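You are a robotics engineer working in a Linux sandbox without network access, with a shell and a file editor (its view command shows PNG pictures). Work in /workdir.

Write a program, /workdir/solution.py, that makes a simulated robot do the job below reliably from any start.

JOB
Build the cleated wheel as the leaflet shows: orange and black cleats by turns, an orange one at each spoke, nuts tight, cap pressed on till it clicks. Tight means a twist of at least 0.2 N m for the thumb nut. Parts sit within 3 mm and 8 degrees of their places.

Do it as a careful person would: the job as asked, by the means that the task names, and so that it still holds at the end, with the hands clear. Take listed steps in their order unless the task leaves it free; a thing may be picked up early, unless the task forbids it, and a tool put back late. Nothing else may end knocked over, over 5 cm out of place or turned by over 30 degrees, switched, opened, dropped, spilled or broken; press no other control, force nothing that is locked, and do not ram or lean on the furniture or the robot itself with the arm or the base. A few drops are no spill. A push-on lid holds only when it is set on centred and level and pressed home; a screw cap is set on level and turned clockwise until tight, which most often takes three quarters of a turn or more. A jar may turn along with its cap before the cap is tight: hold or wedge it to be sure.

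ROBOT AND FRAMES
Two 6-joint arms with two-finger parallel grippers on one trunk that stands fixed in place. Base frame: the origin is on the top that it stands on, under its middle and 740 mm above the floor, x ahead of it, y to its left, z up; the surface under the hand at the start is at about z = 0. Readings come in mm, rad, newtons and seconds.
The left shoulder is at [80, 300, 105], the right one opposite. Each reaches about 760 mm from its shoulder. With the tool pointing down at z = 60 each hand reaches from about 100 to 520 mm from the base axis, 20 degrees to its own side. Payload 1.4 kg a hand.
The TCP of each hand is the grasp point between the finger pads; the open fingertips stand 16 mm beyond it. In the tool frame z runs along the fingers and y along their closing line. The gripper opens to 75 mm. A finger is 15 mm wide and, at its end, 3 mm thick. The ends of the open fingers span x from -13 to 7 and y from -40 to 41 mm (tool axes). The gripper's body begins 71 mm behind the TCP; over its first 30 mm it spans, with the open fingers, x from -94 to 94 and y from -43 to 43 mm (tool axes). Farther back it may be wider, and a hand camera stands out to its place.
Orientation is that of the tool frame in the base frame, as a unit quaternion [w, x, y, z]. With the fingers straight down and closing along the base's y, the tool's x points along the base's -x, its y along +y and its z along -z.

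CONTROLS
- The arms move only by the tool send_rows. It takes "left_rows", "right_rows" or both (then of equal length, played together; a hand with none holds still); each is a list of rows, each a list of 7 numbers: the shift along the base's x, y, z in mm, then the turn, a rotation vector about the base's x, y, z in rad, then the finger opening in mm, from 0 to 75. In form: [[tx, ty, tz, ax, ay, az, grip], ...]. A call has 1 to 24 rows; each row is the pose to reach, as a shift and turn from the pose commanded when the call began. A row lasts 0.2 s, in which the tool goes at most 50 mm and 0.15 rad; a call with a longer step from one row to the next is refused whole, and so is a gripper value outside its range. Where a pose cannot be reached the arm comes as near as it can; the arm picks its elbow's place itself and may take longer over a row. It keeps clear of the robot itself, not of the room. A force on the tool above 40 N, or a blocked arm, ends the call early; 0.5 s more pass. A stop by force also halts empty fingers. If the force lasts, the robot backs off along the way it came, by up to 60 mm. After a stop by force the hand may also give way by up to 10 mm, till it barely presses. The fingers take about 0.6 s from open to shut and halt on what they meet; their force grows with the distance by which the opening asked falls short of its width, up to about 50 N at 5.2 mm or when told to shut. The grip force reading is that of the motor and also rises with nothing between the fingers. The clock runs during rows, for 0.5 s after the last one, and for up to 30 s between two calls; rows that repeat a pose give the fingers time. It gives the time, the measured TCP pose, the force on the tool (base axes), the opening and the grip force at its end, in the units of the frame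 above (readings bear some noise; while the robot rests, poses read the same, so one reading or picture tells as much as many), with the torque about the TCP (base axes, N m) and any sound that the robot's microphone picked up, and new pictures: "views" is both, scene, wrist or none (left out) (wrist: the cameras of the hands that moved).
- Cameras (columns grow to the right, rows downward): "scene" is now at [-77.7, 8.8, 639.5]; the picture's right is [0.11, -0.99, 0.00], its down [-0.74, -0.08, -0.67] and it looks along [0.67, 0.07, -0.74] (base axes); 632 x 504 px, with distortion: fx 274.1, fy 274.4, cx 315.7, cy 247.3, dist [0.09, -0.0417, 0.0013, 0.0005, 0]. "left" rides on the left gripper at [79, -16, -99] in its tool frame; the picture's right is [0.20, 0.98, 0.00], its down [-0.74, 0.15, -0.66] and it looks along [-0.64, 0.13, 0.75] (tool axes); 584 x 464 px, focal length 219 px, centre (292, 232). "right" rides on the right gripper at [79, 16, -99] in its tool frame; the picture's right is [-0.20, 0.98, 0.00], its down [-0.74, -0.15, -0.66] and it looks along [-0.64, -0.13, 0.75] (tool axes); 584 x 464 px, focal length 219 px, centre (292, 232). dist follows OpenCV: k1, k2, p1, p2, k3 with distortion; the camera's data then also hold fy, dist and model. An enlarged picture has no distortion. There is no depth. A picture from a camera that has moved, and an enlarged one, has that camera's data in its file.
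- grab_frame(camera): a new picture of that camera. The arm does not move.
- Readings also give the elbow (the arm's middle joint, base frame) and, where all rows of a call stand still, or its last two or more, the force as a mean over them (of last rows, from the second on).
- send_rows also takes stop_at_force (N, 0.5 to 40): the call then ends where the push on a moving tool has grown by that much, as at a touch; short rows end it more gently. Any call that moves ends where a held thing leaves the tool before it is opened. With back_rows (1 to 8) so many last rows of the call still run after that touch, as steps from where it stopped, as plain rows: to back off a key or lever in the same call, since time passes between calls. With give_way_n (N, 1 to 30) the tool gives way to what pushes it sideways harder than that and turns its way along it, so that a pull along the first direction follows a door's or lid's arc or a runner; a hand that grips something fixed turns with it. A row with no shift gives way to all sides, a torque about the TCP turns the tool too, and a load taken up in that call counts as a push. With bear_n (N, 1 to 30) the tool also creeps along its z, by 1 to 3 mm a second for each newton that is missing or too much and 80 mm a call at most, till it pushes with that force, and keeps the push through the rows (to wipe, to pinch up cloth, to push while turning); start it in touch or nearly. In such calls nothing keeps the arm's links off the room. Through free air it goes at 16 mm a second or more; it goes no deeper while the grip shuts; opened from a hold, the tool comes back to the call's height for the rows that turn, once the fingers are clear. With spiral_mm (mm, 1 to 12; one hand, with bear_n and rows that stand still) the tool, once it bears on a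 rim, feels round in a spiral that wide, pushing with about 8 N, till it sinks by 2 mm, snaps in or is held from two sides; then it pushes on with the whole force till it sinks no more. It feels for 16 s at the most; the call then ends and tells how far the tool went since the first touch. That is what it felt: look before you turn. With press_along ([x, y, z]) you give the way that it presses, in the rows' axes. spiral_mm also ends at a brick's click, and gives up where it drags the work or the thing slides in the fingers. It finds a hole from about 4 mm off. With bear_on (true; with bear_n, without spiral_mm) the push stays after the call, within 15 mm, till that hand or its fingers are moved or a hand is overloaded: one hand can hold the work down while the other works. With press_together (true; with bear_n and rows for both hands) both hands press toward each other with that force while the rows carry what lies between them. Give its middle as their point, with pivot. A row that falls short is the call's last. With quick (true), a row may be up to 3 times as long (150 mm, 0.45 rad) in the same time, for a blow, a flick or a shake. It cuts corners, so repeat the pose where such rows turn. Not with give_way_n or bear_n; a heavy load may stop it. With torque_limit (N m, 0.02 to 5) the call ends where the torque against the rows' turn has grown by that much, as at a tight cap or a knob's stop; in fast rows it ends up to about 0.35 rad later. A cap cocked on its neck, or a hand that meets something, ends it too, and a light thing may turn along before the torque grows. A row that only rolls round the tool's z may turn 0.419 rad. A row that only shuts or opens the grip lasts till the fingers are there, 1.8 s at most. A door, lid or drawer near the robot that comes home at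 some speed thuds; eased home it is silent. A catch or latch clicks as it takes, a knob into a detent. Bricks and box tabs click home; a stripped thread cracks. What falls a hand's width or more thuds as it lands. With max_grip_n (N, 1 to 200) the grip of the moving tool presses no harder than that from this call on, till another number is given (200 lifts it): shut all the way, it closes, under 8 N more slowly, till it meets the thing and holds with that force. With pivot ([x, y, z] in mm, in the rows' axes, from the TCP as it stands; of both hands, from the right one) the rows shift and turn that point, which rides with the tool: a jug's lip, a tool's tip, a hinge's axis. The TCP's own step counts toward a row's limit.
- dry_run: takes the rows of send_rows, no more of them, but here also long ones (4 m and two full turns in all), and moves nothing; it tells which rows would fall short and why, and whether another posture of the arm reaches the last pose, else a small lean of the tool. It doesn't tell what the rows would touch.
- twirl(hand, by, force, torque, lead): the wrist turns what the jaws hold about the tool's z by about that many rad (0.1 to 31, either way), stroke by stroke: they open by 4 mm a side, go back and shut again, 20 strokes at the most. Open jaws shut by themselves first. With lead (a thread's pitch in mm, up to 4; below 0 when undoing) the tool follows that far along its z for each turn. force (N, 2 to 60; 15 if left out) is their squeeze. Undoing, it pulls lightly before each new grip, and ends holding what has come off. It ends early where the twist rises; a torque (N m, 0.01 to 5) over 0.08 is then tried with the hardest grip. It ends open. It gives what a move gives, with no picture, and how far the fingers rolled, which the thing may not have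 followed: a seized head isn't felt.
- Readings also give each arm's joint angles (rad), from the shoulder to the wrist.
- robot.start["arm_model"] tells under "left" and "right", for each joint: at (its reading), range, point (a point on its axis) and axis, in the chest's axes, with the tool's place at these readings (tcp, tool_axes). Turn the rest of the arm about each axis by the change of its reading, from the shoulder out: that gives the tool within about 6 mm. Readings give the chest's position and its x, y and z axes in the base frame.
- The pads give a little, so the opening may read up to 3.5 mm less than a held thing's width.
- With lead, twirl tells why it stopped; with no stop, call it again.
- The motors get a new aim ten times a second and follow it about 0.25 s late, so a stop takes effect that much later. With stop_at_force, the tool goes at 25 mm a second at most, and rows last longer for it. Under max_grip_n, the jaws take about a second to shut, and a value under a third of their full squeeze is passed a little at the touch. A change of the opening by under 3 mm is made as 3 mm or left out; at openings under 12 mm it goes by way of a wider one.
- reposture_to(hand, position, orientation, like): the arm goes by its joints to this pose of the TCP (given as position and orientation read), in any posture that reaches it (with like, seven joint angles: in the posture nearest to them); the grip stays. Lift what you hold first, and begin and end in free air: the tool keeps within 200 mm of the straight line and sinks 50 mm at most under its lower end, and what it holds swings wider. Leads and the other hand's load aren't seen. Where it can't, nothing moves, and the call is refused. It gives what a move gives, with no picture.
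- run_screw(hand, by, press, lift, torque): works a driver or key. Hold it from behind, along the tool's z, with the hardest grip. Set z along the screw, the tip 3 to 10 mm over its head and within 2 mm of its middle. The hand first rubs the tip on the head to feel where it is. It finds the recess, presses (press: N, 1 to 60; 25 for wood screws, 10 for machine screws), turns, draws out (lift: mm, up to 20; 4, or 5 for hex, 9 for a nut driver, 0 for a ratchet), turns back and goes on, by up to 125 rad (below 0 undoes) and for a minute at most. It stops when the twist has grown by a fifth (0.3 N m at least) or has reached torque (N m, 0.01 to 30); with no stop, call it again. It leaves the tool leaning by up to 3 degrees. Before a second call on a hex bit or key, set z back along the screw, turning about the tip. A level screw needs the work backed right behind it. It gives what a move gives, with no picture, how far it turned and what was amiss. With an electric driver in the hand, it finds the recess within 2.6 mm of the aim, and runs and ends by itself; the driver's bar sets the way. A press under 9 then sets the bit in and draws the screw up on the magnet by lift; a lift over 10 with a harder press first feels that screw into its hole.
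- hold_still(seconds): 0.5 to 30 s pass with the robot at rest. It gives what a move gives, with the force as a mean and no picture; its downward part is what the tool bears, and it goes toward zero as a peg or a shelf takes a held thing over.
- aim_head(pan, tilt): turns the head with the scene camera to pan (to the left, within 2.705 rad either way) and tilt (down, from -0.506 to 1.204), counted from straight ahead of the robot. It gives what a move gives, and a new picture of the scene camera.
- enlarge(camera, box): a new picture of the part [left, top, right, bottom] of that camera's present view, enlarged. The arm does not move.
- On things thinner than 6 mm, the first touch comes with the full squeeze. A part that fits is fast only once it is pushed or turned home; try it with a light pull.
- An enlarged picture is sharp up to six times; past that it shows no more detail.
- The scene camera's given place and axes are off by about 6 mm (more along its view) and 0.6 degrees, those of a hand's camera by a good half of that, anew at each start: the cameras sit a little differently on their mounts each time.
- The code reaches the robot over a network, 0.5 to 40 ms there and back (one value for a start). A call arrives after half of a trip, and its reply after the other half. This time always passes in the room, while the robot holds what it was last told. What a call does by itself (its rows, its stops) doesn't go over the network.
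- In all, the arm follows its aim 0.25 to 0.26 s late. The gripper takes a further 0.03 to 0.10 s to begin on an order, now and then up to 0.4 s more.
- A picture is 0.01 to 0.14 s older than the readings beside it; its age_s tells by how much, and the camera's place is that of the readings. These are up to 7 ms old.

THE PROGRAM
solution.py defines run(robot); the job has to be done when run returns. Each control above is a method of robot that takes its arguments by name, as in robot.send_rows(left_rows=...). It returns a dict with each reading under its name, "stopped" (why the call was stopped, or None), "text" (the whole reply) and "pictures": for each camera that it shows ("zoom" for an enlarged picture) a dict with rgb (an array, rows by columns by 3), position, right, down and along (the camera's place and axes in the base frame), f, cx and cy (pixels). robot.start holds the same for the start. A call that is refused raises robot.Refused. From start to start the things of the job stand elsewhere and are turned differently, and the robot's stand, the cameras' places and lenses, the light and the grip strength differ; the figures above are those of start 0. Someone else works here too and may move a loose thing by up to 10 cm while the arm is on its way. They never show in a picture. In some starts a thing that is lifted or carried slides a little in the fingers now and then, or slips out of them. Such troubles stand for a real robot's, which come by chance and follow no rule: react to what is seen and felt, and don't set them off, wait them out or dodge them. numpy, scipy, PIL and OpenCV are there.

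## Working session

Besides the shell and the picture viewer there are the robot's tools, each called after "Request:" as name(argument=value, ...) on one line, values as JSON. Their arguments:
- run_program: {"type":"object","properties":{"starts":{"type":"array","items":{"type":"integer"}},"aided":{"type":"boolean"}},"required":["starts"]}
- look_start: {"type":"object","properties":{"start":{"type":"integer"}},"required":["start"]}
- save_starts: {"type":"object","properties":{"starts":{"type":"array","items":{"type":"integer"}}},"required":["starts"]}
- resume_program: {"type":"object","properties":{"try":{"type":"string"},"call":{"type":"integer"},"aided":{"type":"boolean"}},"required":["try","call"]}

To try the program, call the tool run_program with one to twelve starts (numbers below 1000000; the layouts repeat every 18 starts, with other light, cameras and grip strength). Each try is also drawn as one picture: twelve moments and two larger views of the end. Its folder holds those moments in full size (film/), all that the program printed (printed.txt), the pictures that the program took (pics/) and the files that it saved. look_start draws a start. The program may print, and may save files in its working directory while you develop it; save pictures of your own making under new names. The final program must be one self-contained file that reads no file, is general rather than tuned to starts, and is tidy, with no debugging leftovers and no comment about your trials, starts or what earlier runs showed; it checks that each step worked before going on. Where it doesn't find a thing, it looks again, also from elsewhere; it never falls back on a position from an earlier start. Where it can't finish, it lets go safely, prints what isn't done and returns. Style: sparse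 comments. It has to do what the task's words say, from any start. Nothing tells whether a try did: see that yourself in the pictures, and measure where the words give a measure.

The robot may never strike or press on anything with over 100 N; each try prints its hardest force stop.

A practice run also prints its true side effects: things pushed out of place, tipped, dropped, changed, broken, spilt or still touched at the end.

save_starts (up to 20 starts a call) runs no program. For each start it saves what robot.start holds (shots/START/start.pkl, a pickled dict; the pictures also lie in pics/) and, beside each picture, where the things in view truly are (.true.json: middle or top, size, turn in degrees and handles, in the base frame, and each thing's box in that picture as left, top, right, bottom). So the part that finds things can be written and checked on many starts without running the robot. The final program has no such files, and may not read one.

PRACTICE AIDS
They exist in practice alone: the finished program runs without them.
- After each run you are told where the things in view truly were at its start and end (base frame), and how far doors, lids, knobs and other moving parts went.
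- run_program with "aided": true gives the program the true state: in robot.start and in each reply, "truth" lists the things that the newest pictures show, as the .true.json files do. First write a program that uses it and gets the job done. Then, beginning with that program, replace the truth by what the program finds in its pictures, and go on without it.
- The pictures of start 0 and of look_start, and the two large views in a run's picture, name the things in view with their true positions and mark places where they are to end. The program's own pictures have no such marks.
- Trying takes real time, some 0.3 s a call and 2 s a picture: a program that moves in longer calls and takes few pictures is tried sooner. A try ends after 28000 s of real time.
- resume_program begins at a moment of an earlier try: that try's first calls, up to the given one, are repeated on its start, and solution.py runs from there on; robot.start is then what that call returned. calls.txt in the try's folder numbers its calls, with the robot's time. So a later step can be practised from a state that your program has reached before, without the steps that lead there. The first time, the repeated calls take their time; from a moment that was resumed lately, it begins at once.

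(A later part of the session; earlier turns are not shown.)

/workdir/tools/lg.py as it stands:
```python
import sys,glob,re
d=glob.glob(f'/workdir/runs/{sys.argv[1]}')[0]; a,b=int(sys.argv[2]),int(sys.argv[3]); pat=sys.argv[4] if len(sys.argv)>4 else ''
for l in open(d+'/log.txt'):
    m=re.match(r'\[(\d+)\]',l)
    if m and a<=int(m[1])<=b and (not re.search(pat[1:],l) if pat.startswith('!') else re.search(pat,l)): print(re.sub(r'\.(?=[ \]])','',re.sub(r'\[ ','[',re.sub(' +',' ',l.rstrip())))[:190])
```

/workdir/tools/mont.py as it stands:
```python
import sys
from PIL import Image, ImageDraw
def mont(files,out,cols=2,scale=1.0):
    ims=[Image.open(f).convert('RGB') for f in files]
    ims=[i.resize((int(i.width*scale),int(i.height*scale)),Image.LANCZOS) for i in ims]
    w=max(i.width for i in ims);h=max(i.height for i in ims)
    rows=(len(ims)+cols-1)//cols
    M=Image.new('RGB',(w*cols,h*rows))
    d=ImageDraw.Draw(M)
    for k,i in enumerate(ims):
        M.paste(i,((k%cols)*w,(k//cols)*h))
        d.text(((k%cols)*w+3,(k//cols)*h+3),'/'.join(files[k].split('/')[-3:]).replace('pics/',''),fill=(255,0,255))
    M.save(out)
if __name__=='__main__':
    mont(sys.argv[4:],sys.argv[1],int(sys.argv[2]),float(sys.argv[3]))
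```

View /workdir/tmp/a.png

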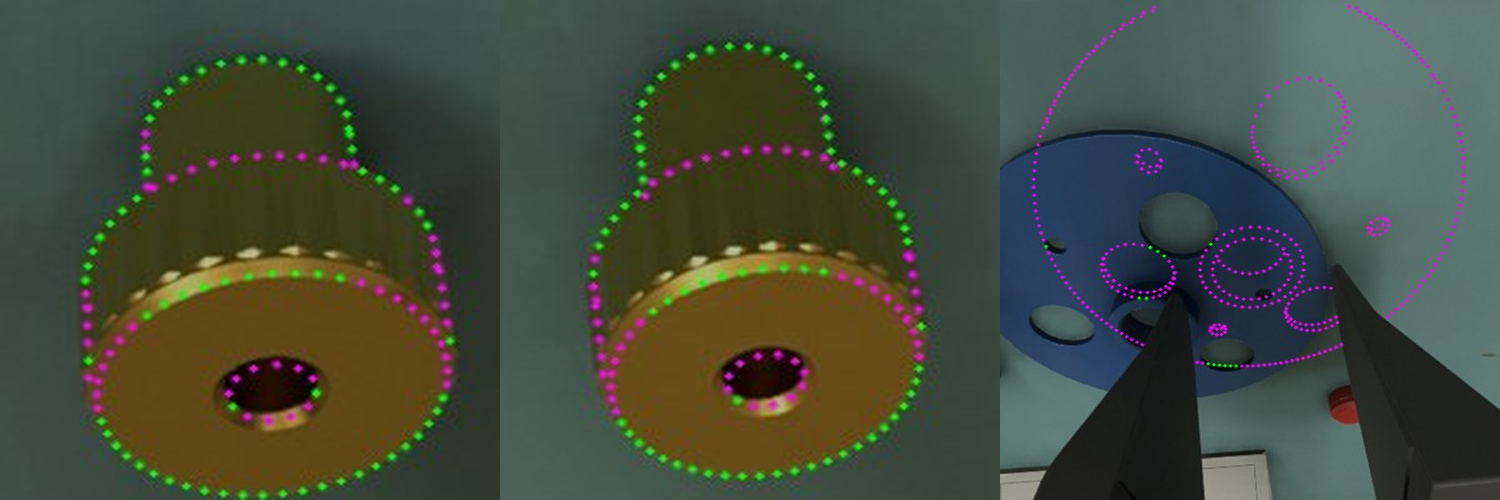

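```bash
cd /workdir; python3 tools/lg.py 058_start16 1178 1270 'LOCATE|SETDOWN|PLAN|PICK|match.*thumb.*loose|grip' | cut -c1-170;  python3 tools/lg.py 058_start23 290 312 'LOCATE|SETDOWN|PLAN|PICK|match.*orange.*loose|move' | cut -c1-170; grep -h "LOCATE.*\(nut\|bear\).*True" runs/058*/log.txt | cut -d' ' -f2- | sed -E 's/\[[^]]*\] True//'
```

```text
[1178] LOCATE thumb nut [346 -89 20] True [369.5 -138.2 12.8] [0.01 -0.01 -1 ]
[1182] PLAN thumb nut 11.17 right 42 132.0 [0 0 50]
[1185] match#742 right thumb nut loose sup 0.88 col 1.00 n 125 chi 1.7 [0.2 -0.9 7 3.2 15.7 4.4]
[1187] match#744 right thumb nut loose sup 0.86 col 1.00 n 132 chi 1.5 [2.2 -0.1 5.8 0.8 1.5 -3.8]
[1198] grip right (0,) 14.7 54.1
[1198] PICK 16.0 [7.63 7.63 7.69] 14.7
[1200] match#747 right thumb nut loose sup 0.69 col 0.84 n 96 chi 0.4 [0.1 0.1 1.8 24.3 9.1 -51.2]
[1200] SETDOWN [[0.0, -0.87, 0.5, 213.75], [0.0, 0.5, 0.87, 97.17], [-1.0, 0.0, 0.0, 12.8]]
[1204] match#749 right thumb nut loose sup 0.59 col 0.88 n 96 chi 0.8 [1.4 -0.2 1.7 -41 -20.4 -27.3]
[1206] match#751 right thumb nut loose sup 0.63 col 0.90 n 97 chi 1.0 [0.5 -0.5 3 -33.5 36 -57.7]
[1208] grip right (np.float64(25.7),) 25.6 0.1
[1214] PLAN thumb nut 4.12 left 7 48.0 [0 0 50]
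[1217] match#753 left thumb nut loose sup 0.65 col 1.00 n 136 chi 0.4 [1.8 -3.2 4 -2.6 1.4 -1 ]
[1219] match#755 left thumb nut loose sup 0.61 col 1.00 n 135 chi 0.5 [1.7 -0.2 0.3 -19.6 11.9 -1.9]
[1230] grip left (0,) 0.0 40.6
[1230] PICK 26.0 [62.53 63.92 65.31] 0.0
[1231] grip left (np.float64(10.0),) 9.9 0.1
[1268] LOCATE thumb nut [440 52 10] True [447.3 48.7 11.1] [0.15 0.93 0.34]
[290] LOCATE orange cleat [492 -284 10] True [483.9 -280.6 16.7] [0.8 -0.57 -0.19]
[294] PLAN orange cleat 23.99 right 186 90.0 [0 0 50]
[297] move right 2 [482 -286 74] err [-0.5 -2.1 1.4] [-4 -2 -4 8 3 -6] F [-1.2 0.1 0.6]
[298] match#236 right orange cleat loose sup 0.61 col 1.00 n 147 chi 0.4 [2.5 0.1 0.4 -13 -11.3 31.6]
[299] move right 4 [482 -286 42] err [-0.8 -0.8 -0.9] [-2 -0 3 0 -1 -5] F [0.3 0.3 1 ]
[300] match#238 right orange cleat loose sup 0.74 col 0.80 n 94 chi 1.3 [0.4 -0.9 -0.6 4.4 -7.1 -17.1]
[301] move right 2 [481 -287 24] err [6.8 2 10.8] [4 -14 -16 -4 -13 -6] F [-0.5 0.4 2.8]
[311] PICK 45.0 [-2.96 -2.67 -2.37] 0.0
LOCATE thumb nut  [ 341.4 -417.    11.7] [ 0.86 -0.38  0.34]
LOCATE thumb nut  [ 369.5 -138.2   12.8] [ 0.01 -0.01 -1.  ]
LOCATE thumb nut  [447.3  48.7  11.1] [0.15 0.93 0.34]
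LOCATE thumb nut  [ 314.3 -334.9   16.2] [-0.02  0.02  1.  ]
LOCATE bearing  [226.8 259.8  13.4] [ 0.07  0.02 -1.  ]
LOCATE bearing  [226.1 260.1  18. ] [ 0.2  -0.28 -0.94]
LOCATE thumb nut  [344.1 -75.3  96.3] [0.23 0.91 0.35]
LOCATE thumb nut  [ 248.4 -266.4   18. ] [0.69 0.1  0.72]
LOCATE thumb nut  [ 544.9 -494.7   12.3] [-0.02  0.01  1.  ]
LOCATE thumb nut  [ 630.5 -443.8   12.1] [-0.03  0.01  1.  ]
LOCATE thumb nut  [ 651.4 -274.5   12.8] [-0.03 -0.01  1.  ]
LOCATE bearing  [101.4 186.7  10.3] [-0.01  0.03 -1.  ]
LOCATE bearing  [ 318.9 -459.7   16.7] [-0.65 -0.69  0.32]
```

```bash
cd /workdir; python3 tools/lg.py 058_start16 1218 1230 '!loose' | cut -c1-130; cd runs/058_start16/ov; python3 /workdir/tools/mont.py /workdir/tmp/a.png 3 0.6 753.jpg 755.jpg 756.jpg
```

```text
[1218] move left 4 [232 122 40] err [-1.8 -0.3 0.1] [4 -4 4 2 3 7] F [0.1 0.6 0.1]
[1219] match#754 left thumb nut sup 0.61 col 1.00 n 135 chi 1.8 [1.6 -0.1 0.3 -10.9 14.2 -3.5]
[1220] move left 3 [232 123 19] err [-0.3 -1.1 8 ] [2 -22 -9 31 -6 6] F [-0.1 0.1 8.6]
[1221] match#756 left thumb nut sup 0.66 col 1.00 n 135 chi 2.8 [-1.2 -0.6 0.7 -13.8 -18.8 -2.4]
[1230] grip left (0,) 0.0 40.6
[1230] PICK 26.0 [62.53 63.92 65.31] 0.0
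[1230] TROUBLE missed the thumb nut
```

View /workdir/tmp/a.png

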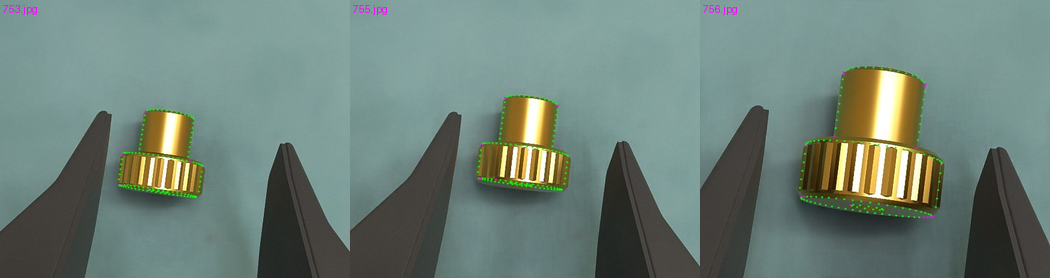

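```bash
cd /workdir && ls && wc -l p/*.py && cat tools/build.py && cat tools/full.py && cat tools/drops.py
```

```text
p
p_old34
p_old55
pics
runs
safe_052.py
safe_055.py
shots
solution.py
src
start0
tmp
tools
   145 p/1_geometry.py
   356 p/2_shapes.py
   181 p/3_vision.py
   118 p/4_belief.py
   237 p/5_arm.py
   211 p/6_scene.py
   109 p/6b_shots.py
   233 p/7_paths.py
   463 p/8_job.py
  2053 total
import glob,re
s='\n\n\n'.join(open(f).read().strip('\n') for f in sorted(glob.glob('/workdir/p/[0-9]*.py')))+'\n'
s=s.replace("\n    def note(self, *words):\n        pass\n","")
s=re.sub(r"(?m)^ *self\.note\(.*\n","",s)
s=re.sub(r"(?m)^ *self\.coloured = .*\n","",s)
compile(s,'solution.py','exec')
assert 'note(' not in s
open('/workdir/solution.py','w').write(s); print(len(s.split('\n')),'lines')
import sys; sys.path.insert(0,'/workdir/tools')
def run(robot):
    import dbg
    @dbg.guard
    def main(r):
        dbg.S.run(r); dbg.log('DONE')
    main(robot)
import sys,os,re; sys.path.insert(0,'/workdir/tools')
def run(robot):
    import dbg
    from dbg import S,log,np,St
    rng=np.random.default_rng(int(re.findall(r'\d+',os.getcwd())[-1]))
    P={'drum':.15,'clamp plate':.3,'thumb nut':.4,'bearing':.6,'cap':.6}
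    class G: due=None; searches=0; seen=set()
    def picked(s,r,part,*a):
        if id(part) not in G.seen and rng.random()<P.get(part.shape.name,.33): G.due=rng.integers(1,16)
        G.seen.add(id(part))
    dbg.wrap(S.Job,'pick',picked)
    send=S.Arm.send
    def drop(s,poses,**o):
        if s.held and G.due is not None:
            if G.due>=len(poses): G.due-=len(poses); G.due=max(G.due,1)
            else:
                k=G.due; G.due=None; part=np.array(poses[:k+2]); rows=s.rows(part)
                for row in rows[s.name+'_rows'][k:]: row[6]=min(75,float(s.reading('opening'))+25)
                s.read(s.robot.send_rows(**rows)); s.aim=part[-1]
                log('DROPPED',s.held.shape.name,s.held.middle().round()); G.searches=0
                raise S.Trouble('dropped')
        return send(s,poses,**o)
    S.Arm.send=drop
    def clear(s,*a,**k): G.due=None
    dbg.wrap(S.Job,'align',None,clear); dbg.wrap(S.Job,'let_go',None,clear)
    class Skip(Exception): pass
    def counted(s,parts):
        if parts[0].lost:
            G.searches+=1
            if G.searches>2: raise Skip(parts[0])
    def truth(s,r,parts):
        if parts[0].lost:
            s.head.whole(); m=parts[0].middle()
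            t=[np.array(x.get('centre',[9e3]*3)) for x in (St.truth['things'] if isinstance(St.truth,dict) else St.truth)]
            if t: log('FOUND',m.round(1),'err',(m-min(t,key=lambda p:np.linalg.norm(p-m))).round(1))
    dbg.wrap(S.Job,'search',truth,counted)
    @dbg.guard
    def main(r):
        job=S.Job(r); job.survey()
        for parts,seats in job.steps():
            while seats:
                try: part,seat=job.install([p for p in parts if not p.done],seats)
                except Skip as e: part,seat=e.args[0],seats[-1]; log('TROUBLE SKIPPED',part.shape.name); print('skipped',part.shape.name)
                seats.remove(seat); part.done=True; G.searches=0; job.note('CK')
        job.park_both(); log('DONE')
    main(robot)
```

```bash
cd /workdir && cat p/1_geometry.py p/2_shapes.py p/6_scene.py
```

```text
"""Builds the cleated wheel: drum, orange cleats, black cleats, clamp plate, thumb nuts, bearing, cap.

Lengths are in mm, angles in rad, poses are 4 x 4 matrices. One Kalman filter holds the errors of the arms and
cameras and the poses of the parts; it is fed by fitting the parts' edges to the pictures.
"""
import contextlib
import functools
import itertools

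import cv2
import numpy as np
from numpy.linalg import inv, norm, solve
from scipy import ndimage
from scipy.optimize import linear_sum_assignment
from scipy.spatial.transform import Rotation

cv2.setNumThreads(1)
X, Y, Z = np.eye(3)
RANDOM = np.random.default_rng(0)


class Trouble(Exception):
    """A step did not go as planned."""


class Misfit(Trouble):
    """A part did not go in as it is held."""


class NoWay(Trouble):
    """A move was not begun."""


# ---------------------------------------------------------------- geometry

def rot(v):
    v = np.array(v, float)
    return Rotation.from_rotvec(v.reshape(-1, 3)).as_matrix().reshape(*v.shape, 3)


def rotvec(R):
    return Rotation.from_matrix(R.reshape(-1, 3, 3)).as_rotvec().reshape(R.shape[:-1])


def pose(R, p):
    T = np.zeros((*np.broadcast_shapes(np.shape(R)[:-2], np.shape(p)[:-1]), 4, 4))
    T[..., :3, :3], T[..., :3, 3], T[..., 3, 3] = R, p, 1
    return T


def shift(p):
    return pose(np.eye(3), p)


def up(z):
    return shift(np.multiply.outer(z, Z))


def turn(axis, angle):
    return pose(rot(np.multiply.outer(angle, axis)), (0, 0, 0))


def twist(x):
    return pose(rot(x[..., 3:]), x[..., :3])


def untwist(T):
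    return np.concatenate([T[..., :3, 3], rotvec(T[..., :3, :3])], -1)


def apply(T, P):
    return np.asarray(P, float) @ T[..., :3, :3].swapaxes(-1, -2) + T[..., None, :3, 3]


def unit(v):
    return v / np.maximum(norm(v, axis=-1, keepdims=True), 1e-9)


def polar(r, angle):
    return np.stack([r * np.cos(angle), r * np.sin(angle)], -1)


def angles(n):
    return np.arange(n) * 2 * np.pi / n


def circle(r, n=24):
    return polar(r, angles(n))


def turned(points, angle):
    return np.array(points) @ rot(Z * angle)[:2, :2].T


def box(x, y):
    return np.array([(-x, -y), (x, -y), (x, y), (-x, y), (-x, -y)])


def lattice(*axes):
    return np.array(list(itertools.product(*axes)), float)


def level(points, z):
    return np.c_[points, np.full(len(points), z)]


def dense(waypoints, n):
    legs = [np.linspace(a, b, n, endpoint=False) for a, b in zip(waypoints, waypoints[1:])]
    return np.vstack([*legs, waypoints[-1]])


def outside(a, b):
    """The signed distance from a corner, given the distances beyond its two faces."""
    return np.hypot(np.maximum(a, 0), np.maximum(b, 0)) + np.minimum(np.maximum(a, b), 0)


def distances(points, solids, limit=70.0):
    """How far the points are from the nearest solid, a box of half sizes x, y, z that is widened by r."""
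    flat = np.reshape(points, (-1, 3)).astype('f4')
    gaps = np.full(len(flat), float(limit))
    for T, (x, y, z, r) in solids:
        P = abs((flat - T[:3, 3].astype('f4')) @ T[:3, :3].astype('f4')).T
        a, b, c = P[0] - x, P[1] - y, P[2] - z
        near = np.flatnonzero((c < limit) & (a < r + limit) & (b < r + limit))
        gaps[near] = np.minimum(gaps[near], outside(outside(a[near], b[near]) - r, c[near]))
    return gaps.reshape(np.shape(points)[:-1])


def depths(origin, rays, solids, margin=0.0):
    """The multiples of the rays at which they first meet a solid."""
    nearest = np.full(len(rays), np.inf)
    for T, (x, y, z, r) in solids:
        o, d = (origin - T[:3, 3]) @ T[:3, :3], (rays @ T[:3, :3]).T + 1e-9
        centres, halves = -o[:, None] / d, (np.array([[x + r], [y + r], [z]]) + margin) / abs(d)
        if r:
            run = d[0] ** 2 + d[1] ** 2
            centres[0] = -o[:2] @ d[:2] / run
            halves[0] = np.sqrt(np.maximum(centres[0] ** 2 - (o[:2] @ o[:2] - (r + margin) ** 2) / run, 0))
        near, far = (centres - halves).max(0), (centres + halves).min(0)
        nearest = np.where((0 < near) & (near < far), np.minimum(nearest, near), nearest)
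    return nearest


def cheapest(cost):
    return np.unravel_index(np.argmin(cost), np.shape(cost))
# ---------------------------------------------------------------- the parts

CELL = 0.25
TIP = 14.5
THIRDS = np.radians([30, 150, 270])
STUDS = polar(48, THIRDS)
POCKETS = lattice((-75, -25, 25, 75), (-50, 0, 50))
DISC_TOP, STUD_TOP, SPINDLE_TOP, WHEEL_RADIUS = 34.0, 100.5, 119.5, 91.0


class Holds:
    """Ways to put the fingers to a part: tool poses in the part's frame, with the width between the pads and a cost."""

    def __init__(self, poses=()):
        self.poses, self.widths, self.costs = np.reshape(poses, (-1, 4, 4)), np.zeros(len(poses)), np.zeros(len(poses))

    def add(self, point, width, yaws, tilts, pad=10.0, edge=0.0, cost=0.0, rolls=(0,)):
        """The point comes to lie between the fingers, pad mm beyond the TCP and edge mm toward the camera."""
        yaw, tilt, roll = lattice(yaws, np.radians(tilts), np.radians(rolls)).T
        poses = shift(point) @ turn(Z, yaw) @ turn(Y, np.pi - tilt) @ turn(Z, roll) @ shift((-edge, 0, -pad))
        self.poses = np.vstack([self.poses, poses])
        self.widths, self.costs = np.r_[self.widths, 0 * yaw + width], np.r_[self.costs, 0 * yaw + cost]


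class Shape:
    """A kind of part: edges to fit, a height field that hides them, colours to find it by, solids to keep clear of."""

    def __init__(self, name, reach, pitch, middle=(0, 0, 0), turns=1):
        self.name, self.reach, self.pitch, self.turns = name, reach, pitch, turns
        self.middle, self.symmetry, self.big = np.array(middle, float), turn(Z, angles(turns)), reach > 50
        axis = np.arange(-reach, reach + CELL, CELL, dtype='f4')
        self.x, self.y = axis[:, None], axis[None]
        self.low = np.full((len(axis), len(axis)), 1e3, 'f4')
        self.high = -self.low
        self.span = (0, 0)
        self.edges = np.zeros((0, 7))
        self.tubes, self.fillets, self.colours, self.solids = [], [], [], []
        self.grips, self.pushes, self.weight = Holds(), Holds(), 0.3
        self.rests = [shift(-self.middle * (1, 1, 0))]

    def fill(self, mask, low, high):
        mask = cv2.erode(mask.astype('u1'), np.ones((3, 3), 'u1'), borderValue=0) > 0
        self.low = np.where(mask, np.minimum(self.low, low + CELL), self.low).astype('f4')
        self.high = np.where(mask, np.maximum(self.high, high - CELL), self.high).astype('f4')
        self.span = (self.low.min(), self.high.max())

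    def within(self, r, at=(0, 0)):
        return np.hypot(self.x - at[0], self.y - at[1]) < r

    def inside(self, outline):
        corners = np.round((np.array(outline)[:, ::-1] + self.reach) / CELL).astype('i4')
        return cv2.fillPoly(np.zeros(self.low.shape, 'u1'), [corners], 1) > 0

    def add(self, P, D, bright):
        """bright is 1 or -1 where the picture is brighter left or right of the edge, seen from above."""
        self.edges = np.vstack([self.edges, np.c_[P, np.broadcast_to(D, P.shape), np.full(len(P), bright)]])

    def line(self, a, b, bright=0):
        a, b = np.array(a, float), np.array(b, float)
        length = norm(b - a)
        n = max(1, int(length / self.pitch + 0.37))
        trim = min(0.6 / length, 0.4)
        self.add(a + np.outer(trim + (1 - 2 * trim) * (np.arange(n) + 0.5) / n, b - a), unit(b - a), bright)

    def outline(self, corners, z, bright=0):
        for a, b in zip(corners[:-1], corners[1:]):
            self.line((*a, z), (*b, z), bright)

    def ring(self, r, z, at=(0, 0), bright=0):
        a = angles(max(10, int(2 * np.pi * r / self.pitch)))
        self.add(np.c_[polar(r, a) + at, 0 * a + z], np.c_[-np.sin(a), np.cos(a), 0 * a], bright)

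    def tube(self, r, low, high, at=(0, 0)):
        n = max(1, int((high - low) / self.pitch + 0.37))
        self.tubes += [(*at, low + (high - low) * (i + 0.5) / n, r) for i in range(n)]

    def fillet(self, a, b, normal, other, r):
        """The edge from a to b between two faces, rounded off with radius r."""
        a, b, n = np.array(a), np.array(b), max(1, int(norm(np.subtract(b, a)) / self.pitch - 0.5))
        inset = r * (normal + other) / (1 + normal @ other)
        self.fillets += [(*(a + (b - a) * (i + 1) / (n + 1) - inset), *unit(b - a), *(inset / r), r) for i in range(n)]

    def solid(self, low, high, r=0, half=(0, 0), at=(0, 0), lean=0.0):
        self.solids.append((turn(Y, lean) @ shift((*at, (low + high) / 2)), (*half, (high - low) / 2, r)))

    def pressed_at(self, point, width):
        """Leaning fingertips touch with their outer corners."""
        yaws = angles(24)[:24 // self.turns]
        self.pushes.add(point, width, yaws, [0], TIP)
        self.pushes.add(point, width, yaws, (12, 20, 30), TIP, edge=5.2, cost=0.5)

    def lies(self, attitude):
        """Adds a way to rest on the table."""
        T = attitude @ shift(-self.middle)
        self.rests.append(up(-apply(T, self.corners)[:, 2].min()) @ T)

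    def samples(self, eye):
        """Points, directions and polarities of the edges as they look from the eye."""
        tubes, fillets = np.reshape(self.tubes, (-1, 4)), np.reshape(self.fillets, (-1, 10))
        out = eye[:2] - tubes[:, :2]
        toward = np.arctan2(out[:, 1], out[:, 0])
        swing = np.arccos(np.minimum(tubes[:, 3] / norm(out, axis=1), 1))
        rest = np.tile([0, 0, 1, 0], (len(tubes), 1))
        sides = [np.c_[tubes[:, :2] + polar(tubes[:, 3], toward + s * swing), tubes[:, 2], rest] for s in (1, -1)]
        axis, along, corner, r = np.split(fillets, (3, 6, 9), axis=1)
        grazing = unit(np.cross(along, axis - eye))
        lean = (grazing * corner).sum(1, keepdims=True)
        crest = np.where(abs(lean) > 1, grazing * np.sign(lean), unit(corner))
        return np.vstack([self.edges, *sides, np.c_[axis + r * crest, along, 0 * r]])

    def holds(self, P):
        i = np.clip(((P[..., :2] + self.reach) / CELL + 0.5).astype(int), 0, len(self.x) - 1)
        return (P[..., 2] > self.low[i[..., 0], i[..., 1]]) & (P[..., 2] < self.high[i[..., 0], i[..., 1]])

    def hides(self, P, eye):
        ray = unit(eye - P) + 1e-9
        bounds = np.array([[-self.reach, -self.reach, self.span[0]], [self.reach, self.reach, self.span[1]]])
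        cuts = (bounds[:, None] - P) / ray
        near = np.maximum(cuts.min(0).max(1), 0.6)
        far = np.minimum(cuts.max(0).min(1), norm(eye - P, axis=1))
        hidden = far > near
        t = near[hidden, None] + np.outer((far - near)[hidden], np.linspace(0, 1, 60) ** 1.4)
        hidden[hidden] = self.holds(P[hidden, None] + t[..., None] * ray[hidden, None]).any(1)
        return hidden

    def rims(self):
        """For each solid, points round its upper and lower rim."""
        outlines = [circle(r, 16) if r else box(x, y)[:4] for _, (x, y, z, r) in self.solids]
        return [apply(T, np.vstack([level(rim, -size[2]), level(rim, size[2])]))
                for (T, size), rim in zip(self.solids, outlines)]

    def corners(self):
        return np.vstack(self.rims)

    def body(self):
        """Points spread through the part's inside."""
        P = RANDOM.uniform(self.corners.min(0), self.corners.max(0), (8000, 3))
        P = P[self.holds(P[:, None] + 0.5 * np.r_[np.eye(3), -np.eye(3)]).all(1)]
        chosen, gaps = [], norm(P - self.middle, axis=1)
        for _ in range(70):
            chosen.append(P[gaps.argmax()])
            gaps = np.minimum(gaps, norm(P - chosen[-1], axis=1))
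        return np.array(chosen)


def both_ways(*values):
    return np.r_[values, np.negative(values)]


def stand_shape():
    s = Shape('stand', 76, 3, (0, 0, 50))
    s.outline(box(69.6, 69.6), 7.9)
    s.outline(box(69.6, 69.6), 1)
    s.fill(s.inside(box(69.6, 69.6)), 0, 7.9)
    for bolt in box(59.07, 59.07)[:4]:
        s.outline(polar(5.3, np.radians(np.arange(30, 391, 60))) + bolt, 10.2, 1)
    s.ring(75.7, DISC_TOP, bright=1)
    s.ring(75.8, 29)
    s.fill(s.within(75.7), 29, DISC_TOP)
    s.ring(19, 77.5)
    s.ring(17, 79.5)
    s.fill(s.within(17), 0, 79.5)
    s.pitch = 2
    posts = [(19, DISC_TOP, 77.5, (0, 0)), (4.9, 79.5, SPINDLE_TOP - 1.5, (0, 0))]
    for r, low, high, at in posts + [(3, DISC_TOP, STUD_TOP - 1.5, at) for at in STUDS]:
        s.ring(r, low, at)
        s.tube(r, low, high, at)
        s.fill(s.within(r, at), 0, high)
        s.solid(0, high + 2, r, at=at)
    s.ring(3.9, SPINDLE_TOP)
    for at in STUDS:
        s.ring(1.87, STUD_TOP, at)
    s.solid(0, 10, half=(70, 70))
    s.solid(0, DISC_TOP, 76)
    s.colours = [('pale', 34, np.vstack([circle(35), circle(62)])), ('not pale', 34, circle(88)),
                 ('blue', 8, np.vstack([box(66, 50)[:4], box(50, 66)[:4], box(66, 66)[:4]]))]
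    return s


def drum_shape():
    s = Shape('drum', 76, 3.5, (0, 0, 23), 3)
    half = np.array([(65.4, 6.38), (70.7, 6.38), (70.7, 3.43)])
    arc = polar(74.93, np.linspace(0.0458, np.pi / 6 - 0.0458, 5))
    segment = np.vstack([half, arc, turned(half[::-1] * (1, -1), np.pi / 6)])
    wall = s.within(65.7) & ~s.within(61.85) | s.within(26) & ~s.within(19.45)
    for a in angles(12):
        outline = turned(segment, a)
        wall |= s.inside(outline)
        s.outline(outline, 46, 1)
        s.outline(turned([(65.4, -4), (65.4, 4)], a), 46, 1)
        s.outline(outline[3:8], 0)
        for corner in outline[[3, 7]]:
            s.line((*corner, 3), (*corner, 43))
        s.solids.append((turn(Z, a) @ shift((68, 0, 23)), (7, 20, 23, 0)))
    s.fill(wall, 0, 46)
    s.ring(61.85, 46, bright=-1)
    s.ring(26, 45.7, bright=1)
    s.ring(19.45, 45.7, bright=-1)
    s.pitch = 2
    for a, at in zip(THIRDS, STUDS):
        s.ring(3.4, 27.7, at, -1)
        s.ring(8, 27.7, at, 1)
        for side in ([(27, -3), (40, -3)], [(40, 3), (27, 3)]):
            s.outline(turned(side, a), 27.7, 1)
        s.fill((s.within(8, at) | s.inside(turned(box(19, 3) + (44, 0), a))) & ~s.within(3.4, at), 0, 27.7)
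    s.solid(0, 46, 26)
    s.solid(0, 28, 62)
    s.colours = [('pale', 46, circle(68)), ('pale', 46, circle(22)), ('not pale', 46, circle(92)),
                 ('not pale', 40, np.vstack([polar(40, THIRDS + a) for a in (0.7, 1.05, 1.4)]))]
    s.grips.add((0, 0, 40), 52, angles(36)[:12], (0, 10, 20, 28, 35), pad=8)
    s.pressed_at((0, 0, 46), 42)
    s.weight = 2.5
    return s


def cleat_shape(name, length, colour, dip):
    s = Shape(name, 26, 1.5, (length / 2, 0, 22.5))
    half = np.array([(0, -6), (4, -6), (4, -3), (10, -3), (10, -7), (length, -3.5)])
    outline = np.vstack([half, half[::-1] * (1, -1), half[:1]])
    faces = unit(np.cross(level(np.diff(outline, axis=0), 0), Z))
    for a, b, face in zip(outline, outline[1:], faces):
        s.fillet((*a, 45), (*b, 45), face, Z, 0.8)
        s.fillet((*a, 0), (*b, 0), face, -Z, 0.8)
    s.pitch = 2.5
    for k in (0, 1, 4, 5, 6, 7, 10, 11):
        s.fillet((*outline[k], 0), (*outline[k], 45), faces[k - 1], faces[k], 0.8)
< truncated lines 375-437 >
... and from below.
    """
    s = Shape(name, steps[-1][0] + 1, pitch, (0, 0, steps[-1][2] / 2), 24)
    for r, low, high in steps:
        s.tube(r, low + 1, high - 1)
        s.fill(s.within(r), low, high - 1)
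        s.solid(low, high, r)
    for r, z, bright in rings:
        s.ring(r, z, bright=bright)
    s.colours = colours
    s.grips.add(head[0] * Z, head[1], [0], (0, 10, 20, 28, 35, 42, 45, 48), pad=10.5)
    s.grips.add(head[0] * Z, head[1], [0, 0.13], (*range(-52, 0, 7), *both_ways(60, 75, 90, 105)), pad=11, cost=0.5)
    s.grips.add(foot[0] * Z, foot[1], [0], (180, *both_ways(120, 132, 135, 138, 160)), pad=11, cost=0.5)
    s.grips.add(s.middle, steps[-1][2], [0], [90], pad=11, cost=0.8, rolls=(90, -90))
    s.lies(turn(Y, np.pi / 2))
    s.lies(turn(Y, np.pi))
    return s


def leaflet_shape():
    s = Shape('leaflet', 1, 1)
    s.solid(0, 300, half=(3, 212), lean=0.52)
    s.solid(0, 200, half=(50, 212), at=(165, 0))
    across = np.linspace(-200, 200, 21)
    s.colours = [('pale', 8, lattice([5], across)), ('pale', 100, lattice([57], across)),
                 ('table', 0, lattice([-12], across)), ('not pale', 8, lattice([0, 15], (-235, -225, 225, 235)))]
    return s


def finger_shape():
    """In these axes x is the tool's x, y runs along the finger and z out from its pad."""
    s = Shape('finger', 72, 2)
    inner = [(5.9, 14.1), (-5, 13.9), (-20, 0.4), (-35, -17.9), (-47.3, -32.2), (-55.2, -42.3)]
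    inner = [(x, y, 0.046 * (12.5 - y)) for x, y in inner]
    outer = [inner[0], (5.8, 14.1, 2.9), (5.5, -12.4, 7.8), (6, -49.1, 22.7)]
    for a, b in [*zip(inner, inner[1:]), *zip(outer, outer[1:])]:
        s.line(a, b)
    face = s.inside([corner[:2] for corner in inner] + [(-60, -70), (6, -70)])
    s.fill(face, 0.046 * (12.5 - s.y), np.interp(s.y, (-49, -12.4, 14), (22.7, 7.8, 2.9)))
    return s


def robot_shapes():
    post, foot = Shape('camera post', 1, 1), Shape('foot of an arm', 1, 1)
    post.solid(0, 30, 52)
    post.solid(0, 500, half=(28, 28), lean=-0.38)
    foot.solid(-105, -95, half=(40, 102))
    foot.solid(-105, 35, 42)
    return post, foot


STAND, DRUM, RACK, PLATE = stand_shape(), drum_shape(), rack_shape(), plate_shape()
LEAFLET, FINGER, (POST, FOOT) = leaflet_shape(), finger_shape(), robot_shapes()
ORANGE, BLACK = cleat_shape('orange cleat', 25, 'orange', 0.23), cleat_shape('black cleat', 19, 'black', -0.1)
NUT = round_shape('thumb nut', [(7.8, 0, 16), (12.8, 15, 25)],
                  [(12.35, 25, 0), (3.1, 25, 0), (12.8, 15, 0), (7.8, 0.5, 0), (3.5, 0, 0)],
                  [('brass', 24, circle(8)), ('not brass', 24, circle(32))], (20, 26), (6, 16))
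BEARING = round_shape('bearing', [(14, 0, 13), (18, 12.5, 22)],
                      [(18, 21, 0), (13.4, 22, -1), (8, 22, 1), (5.3, 21, -1), (18, 12.5, 0), (14, 0.5, 0), (6, 0, 0)],
                      [('drab', 22, np.vstack([circle(7), circle(11), circle(14)])), ('table', 16, circle(36))],
                      (18, 36), (4, 28), 2)
CAP = round_shape('cap', [(12.82, 0, 16)], [(10.05, 16, 0), (12.82, 12.3, 0), (12.82, 0.5, 0), (6, 0, 0)],
                  [('red', 15, circle(7)), ('not red', 15, circle(30))], (9.5, 26), (5, 26))
BEARING.pressed_at((0, 0, 22), 24)
CAP.pressed_at((0, 0, 16), 8)
# ---------------------------------------------------------------- finding and measuring

SHAPES = [LEAFLET, STAND, DRUM, RACK, PLATE, BEARING, CAP] + [NUT] * 3 + [ORANGE] * 6 + [BLACK] * 6
SPOTTED = [5, 5, 0.4, 0.002, 0.002, 0.08]
ANYWHERE = [100, 100, 0, 0, 0, 0]
SEEN = 0.36
PICTURE_NOISE = np.diag(np.square([0.1] * 3 + [0.001] * 3))


def placed(shapes):
    return [(at @ T, size) for shape, at in shapes for T, size in shape.solids]


def lookalikes(shape):
    if shape is BEARING:
        return [BEARING, BLACK, RACK, STAND, DRUM, LEAFLET, POST, FOOT]
    return [shape, LEAFLET] + [POST, FOOT] * (shape is BLACK)


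def depth_doubt(shape, T):
    """A small part looks a little larger or smaller with the light, and so nearer or farther."""
    return covariance(np.r_[inv(T)[:3, 3] * (0.002 if shape.big else 0.04), 0, 0, 0][None])


class Scene:
    """The arms, the cameras and everything on the table."""

    def __init__(self, robot):
        self.robot, self.belief = robot, Belief()
        self.arms = [Arm(robot, self.belief, name) for name in ('left', 'right')]
        self.head = Eye(robot, self.belief, 'scene', [5, 5, 10] + [0.01] * 3)
        self.parts = [Part(self.belief, shape) for shape in SHAPES]
        self.leaflet, self.stand, self.drum, self.rack, self.plate, self.bearing, self.cap = self.parts[:7]
        self.nuts, self.cleats = self.parts[7:10], self.parts[10:]
        for cleat, (x, y) in zip(self.cleats, POCKETS):
            cleat.put(shift((x - cleat.shape.middle[0], y, 4)), [1.5, 0.7, 0.3, 0.003, 0.003, 0.02], self.rack)
        for arm in self.arms:
            self.measure_fingers(arm, arm.eye.first)
        self.table, self.table_half = self.find_table(self.head.first)

    def find_table(self, view):
        seen = overhead(view, self.head.at(), view.mask('table'), 0) > 0.5
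        seen = cv2.morphologyEx(seen.astype('u1'), cv2.MORPH_OPEN, np.ones((5, 5), 'u1')) > 0
        centre, size, angle = cv2.minAreaRect(GRID[seen][:, :2].astype('f4'))
        return shift((*centre, 0)) @ turn(Z, np.radians(angle)), np.array(size) / 2

    def measure_fingers(self, arm, view):
        edges = np.vstack([np.c_[apply(T, FINGER.edges[:, :3]), FINGER.edges[:, 3:6] @ T[:3, :3].T, FINGER.edges[:, 6]]
                           for T in arm.fingers()])
        tool = lambda x: inv(arm.eye.at(x)) @ arm.at(x)
        T, S = self.belief.spread(tool)
        fits = [view.fit(edges, T, x, inv(S), (5, 4, 3, 2, 1, 0.5)) for x in [np.zeros(6), *self.guesses(view, edges, T, S)]]
        x, info, _ = max(fits, key=lambda fit: fit[2].mean())
        self.absorb(tool, T, x, info, inv(S))

    def absorb(self, function, T, x, info, prior, shape=FINGER):
        noise = inv(info + 1e-3 * prior)
        self.belief.update(function, T @ twist(x), noise + PICTURE_NOISE + depth_doubt(shape, T), noise @ prior @ x)

    def in_sight(self, view, eye, P, skip=None):
        """Which of the points are in the picture with nothing in front of them."""
        camera = eye.at()
        seen = view.shows(apply(inv(camera), P))
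        blockers = [(part.shape, part.at()) for part in self.parts if part.found and part is not skip]
        for arm in self.arms:
            blockers += [(FINGER, arm.at() @ T) for T in arm.fingers()]
            centres, radii = arm.balls(arm.joints(), arm.reading('opening'))
            big = (radii > 13) & (norm(centres - camera[:3, 3], axis=1) > 80)
            ray, centres = P - camera[:3, 3], centres[big] - camera[:3, 3]
            share = np.clip(ray @ centres.T / (ray * ray).sum(1)[:, None], 0, 1)
            seen &= (norm(share[..., None] * ray[:, None] - centres, axis=2) > radii[big]).all(1)
        for shape, T in blockers:
            seen[seen] = ~shape.hides(apply(inv(T), P[seen]), (inv(T) @ camera)[:3, 3])
        return seen

    @staticmethod
    def guesses(view, edges, T, S, count=3):
        """Searches the poses T @ twist(x) that the covariance S allows, from coarse to fine."""
        P = apply(T @ twist(1e-5 * np.eye(7, 6, -1)), edges[:, :3])
        uv = view.pixel(P)
        J = ((uv[1:] - uv[0]) * normals(P[0], edges[:, 3:6] @ T[:3, :3].T)).sum(2) / 1e-5
        M = J @ J.T / len(edges)
        sway = np.sqrt(abs(np.linalg.eigvals(M @ S)))
        blur = next((b for b in (2, 4, 8) if np.prod(np.maximum(1, 2.5 * sway / b)) < 800), 16)
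        n = int(np.clip(3 * np.prod(np.maximum(1, 2.5 * sway / blur)), 200, 5000))
        x = RANDOM.multivariate_normal(np.zeros(6), S, n) * RANDOM.uniform(0.3, 1.1, (n, 1))
        while True:
            score = view.rate(edges, T @ twist(x), blur) - 0.004 * (x @ inv(S) * x).sum(1)
            best = []
            for _ in range(count):
                best.append(x[score.argmax()])
                score[((x - best[-1]) @ M * (x - best[-1])).sum(1) < 2 * blur ** 2] = -np.inf
            if blur <= 4:
                return best
            x = np.repeat(best, 150, 0) + RANDOM.multivariate_normal(np.zeros(6), inv(inv(S) + 3 * M / blur ** 2), 150 * count)
            blur //= 2

    def match(self, view, eye, part, loose=np.zeros(6)):
        """Fits a part near its believed pose. Gives the share of its edges that are seen, and the fit."""
        shape = part.shape
        T, S = self.belief.spread(part.seen_from(eye))
        S = 3 * S + covariance(loose) + 4 * PICTURE_NOISE + depth_doubt(shape, T) / 2
        edges = shape.samples(inv(T)[:3, 3])
        edges = edges[~shape.hides(edges[:, :3], inv(T)[:3, 3])]
        shown = self.in_sight(view, eye, apply(part.at(), edges[:, :3]), part)
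        if shown.sum() < max(20, 0.12 * len(edges)):
            return 0.0, None
        edges, prior = edges[shown], inv(S)
        pixel = T[2, 3] / view.f
        fits = [view.fit(edges, T, x, prior, (4 * pixel, 2.5 * pixel)) for x in self.guesses(view, edges, T, S)]
        x = max(fits, key=lambda fit: fit[2].mean() - 0.004 * fit[0] @ prior @ fit[0])[0]
        finest = max(pixel, 0.45 * (part.lost and part.parent not in self.arms))
        x, info, support = view.fit(edges, T, x, prior, np.maximum((1.5 * finest, finest, finest), (0.4, 0.3, 0.25)))
        P = apply(part.at() @ twist(x), shape.body)
        P = P[self.in_sight(view, eye, P, part)]
        u, v = np.round(view.pixel(apply(inv(eye.at()), P))).astype(int).T
        colour, coloured = shape.colours[0][0], 1
        if len(P) > 5 and not shape.big:
            coloured = (view.mask(colour) | (view.likeness(colour, T[2, 3]) > 0.3))[v, u].mean()
        self.coloured = coloured
        return support.mean() * min(1, coloured / (0.3 if shape is BEARING else 0.6)), (T, x, info, prior)

    def measure(self, view, eye, part, loose=None, guessed=np.zeros(6)):
        """Updates the belief from a part in a picture and gives its support, or zero where it is not seen.

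        loose is how far it may have been moved unnoticed, guessed how little its pose owes to other pictures.
        """
        support, fit = self.match(view, eye, part)
        if loose is not None:
            moved_support, moved_fit = self.match(view, eye, part, loose)
            if moved_support > max(support + 0.05, SEEN):
                part.blur(2 * loose)
                support, fit = moved_support, moved_fit
        if support <= SEEN:
            return 0.0
        part.blur(guessed)
        self.absorb(part.seen_from(eye), *fit, part.shape)
        return support

    def frame(self, eye, part, margin=8):
        T, S = self.belief.spread(part.seen_from(eye))
        radius = norm(part.shape.corners - part.shape.middle, axis=1).max()
        return eye.zoom(part.middle(), 0.9 * radius + margin + 2 * np.sqrt(S.diagonal()[:3].max()))

    def look(self, eye, part, loose=None):
        return self.measure(self.frame(eye, part, 8 if loose is None else 8 + 2 * abs(loose).max()), eye, part, loose)

    def body(self):
        return [(POST, np.eye(4))] + [(FOOT, arm.mount.at()) for arm in self.arms]

    def known(self, skip=None):
        return self.body() + [(part.shape, part.at()) for part in self.parts
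                              if part.found and part is not skip and part.parent not in self.arms]

    def open_view(self, view, eye, blank, on_table=True):
        """The pixels that show neither the robot nor the found parts of the shapes to blank."""
        to_camera, camera = inv(eye.at()), inv(self.table) @ eye.at()
        rays = view.rays() @ camera[:3, :3].T
        hits = camera[:2, 3] + rays[..., :2] * (camera[2, 3] - 20) / np.maximum(-rays[..., 2:], 1e-3)
        near = (norm(hits - camera[:2, 3], axis=2) < 350) | (eye is self.head)
        mask = (near & (abs(hits) < self.table_half - 25).all(2) | (not on_table)).astype('u1')
        parts = sorted((part for part in self.parts if part.found), key=lambda part: part.middle()[2])
        for shape, T in [(part.shape, part.at()) for part in parts] + self.body():
            for rim in shape.rims:
                P = apply(to_camera @ T, rim)
                if P[:, 2].min() > 10 and shape in (*blank, POST, FOOT, PLATE):
                    hull, value = cv2.convexHull(np.round(view.pixel(P)).astype('i4')), int(shape not in (*blank, POST, FOOT))
                    cv2.polylines(cv2.fillConvexPoly(mask, hull, value), [hull], True, value, int(5 * view.f / P[0, 2]) + 1)
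        vivid = (mask > 0) & (view.mask('brass') | view.mask('red') | view.mask('orange'))
        for arm in self.arms:
            centres, radii = arm.balls(arm.joints(), arm.reading('opening'))
            for P, r in zip(apply(to_camera, np.vstack([centres, arm.base])), [*radii, SHOULDER_RADIUS]):
                if P[2] > r + 20:
                    cv2.circle(mask, view.pixel(P).astype(int).tolist(), int(view.f * (r + 7) * norm(P) / P[2] ** 2), 0, -1)
        return (mask > 0) | vivid

    def find(self, part, eye, view):
        """Looks for a part that stands on the table by its colours and confirms it by its edges."""
        shape, part.found = part.shape, False
        open_view = self.open_view(view, eye, SHAPES, shape is not LEAFLET)
        for T in spots(view, eye.at(), shape.colours, angles(72)[:72 // shape.turns], open_view, 2):
            sigma = np.multiply(SPOTTED, [2, 2, 1, 1, 1, shape.big])
            part.put(T, sigma)
            if shape is not LEAFLET:
                close = self.frame(eye, part, 15)
                poses = T @ turn(Z, {STAND: angles(4), DRUM: angles(24)[:8]}.get(shape, [0]))
                self.choose(part, poses, sigma, [(close, eye)])
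                if not self.measure(close, eye, part, guessed=ANYWHERE) or self.taken(part):
                    continue
            for found in [part] + [cleat for cleat in self.cleats if cleat.parent is part]:
                found.found = True
            return True
        return False

    def choose(self, part, poses, sigma, views):
        """Puts the part at that one of the poses near which it fits the views best, and gives that support."""
        supports = []
        for T in poses:
            part.lay(T, sigma)
            supports.append(sum(self.match(view, eye, part)[0] for view, eye in views))
        part.lay(poses[np.argmax(supports)], sigma)
        return max(supports)

    def taken(self, part):
        """Whether a part was mistaken for another one that is known to be there."""
        for other in self.parts:
            if other.found and not other.shape.big and norm(other.middle() - part.middle()) < 60:
                doubt = self.belief.spread(other.seen_from(part))[1].diagonal()[:3].sum() ** 0.5
                if norm(other.middle() - part.middle()) < 12 + 3 * doubt:
                    return True
        return False
```

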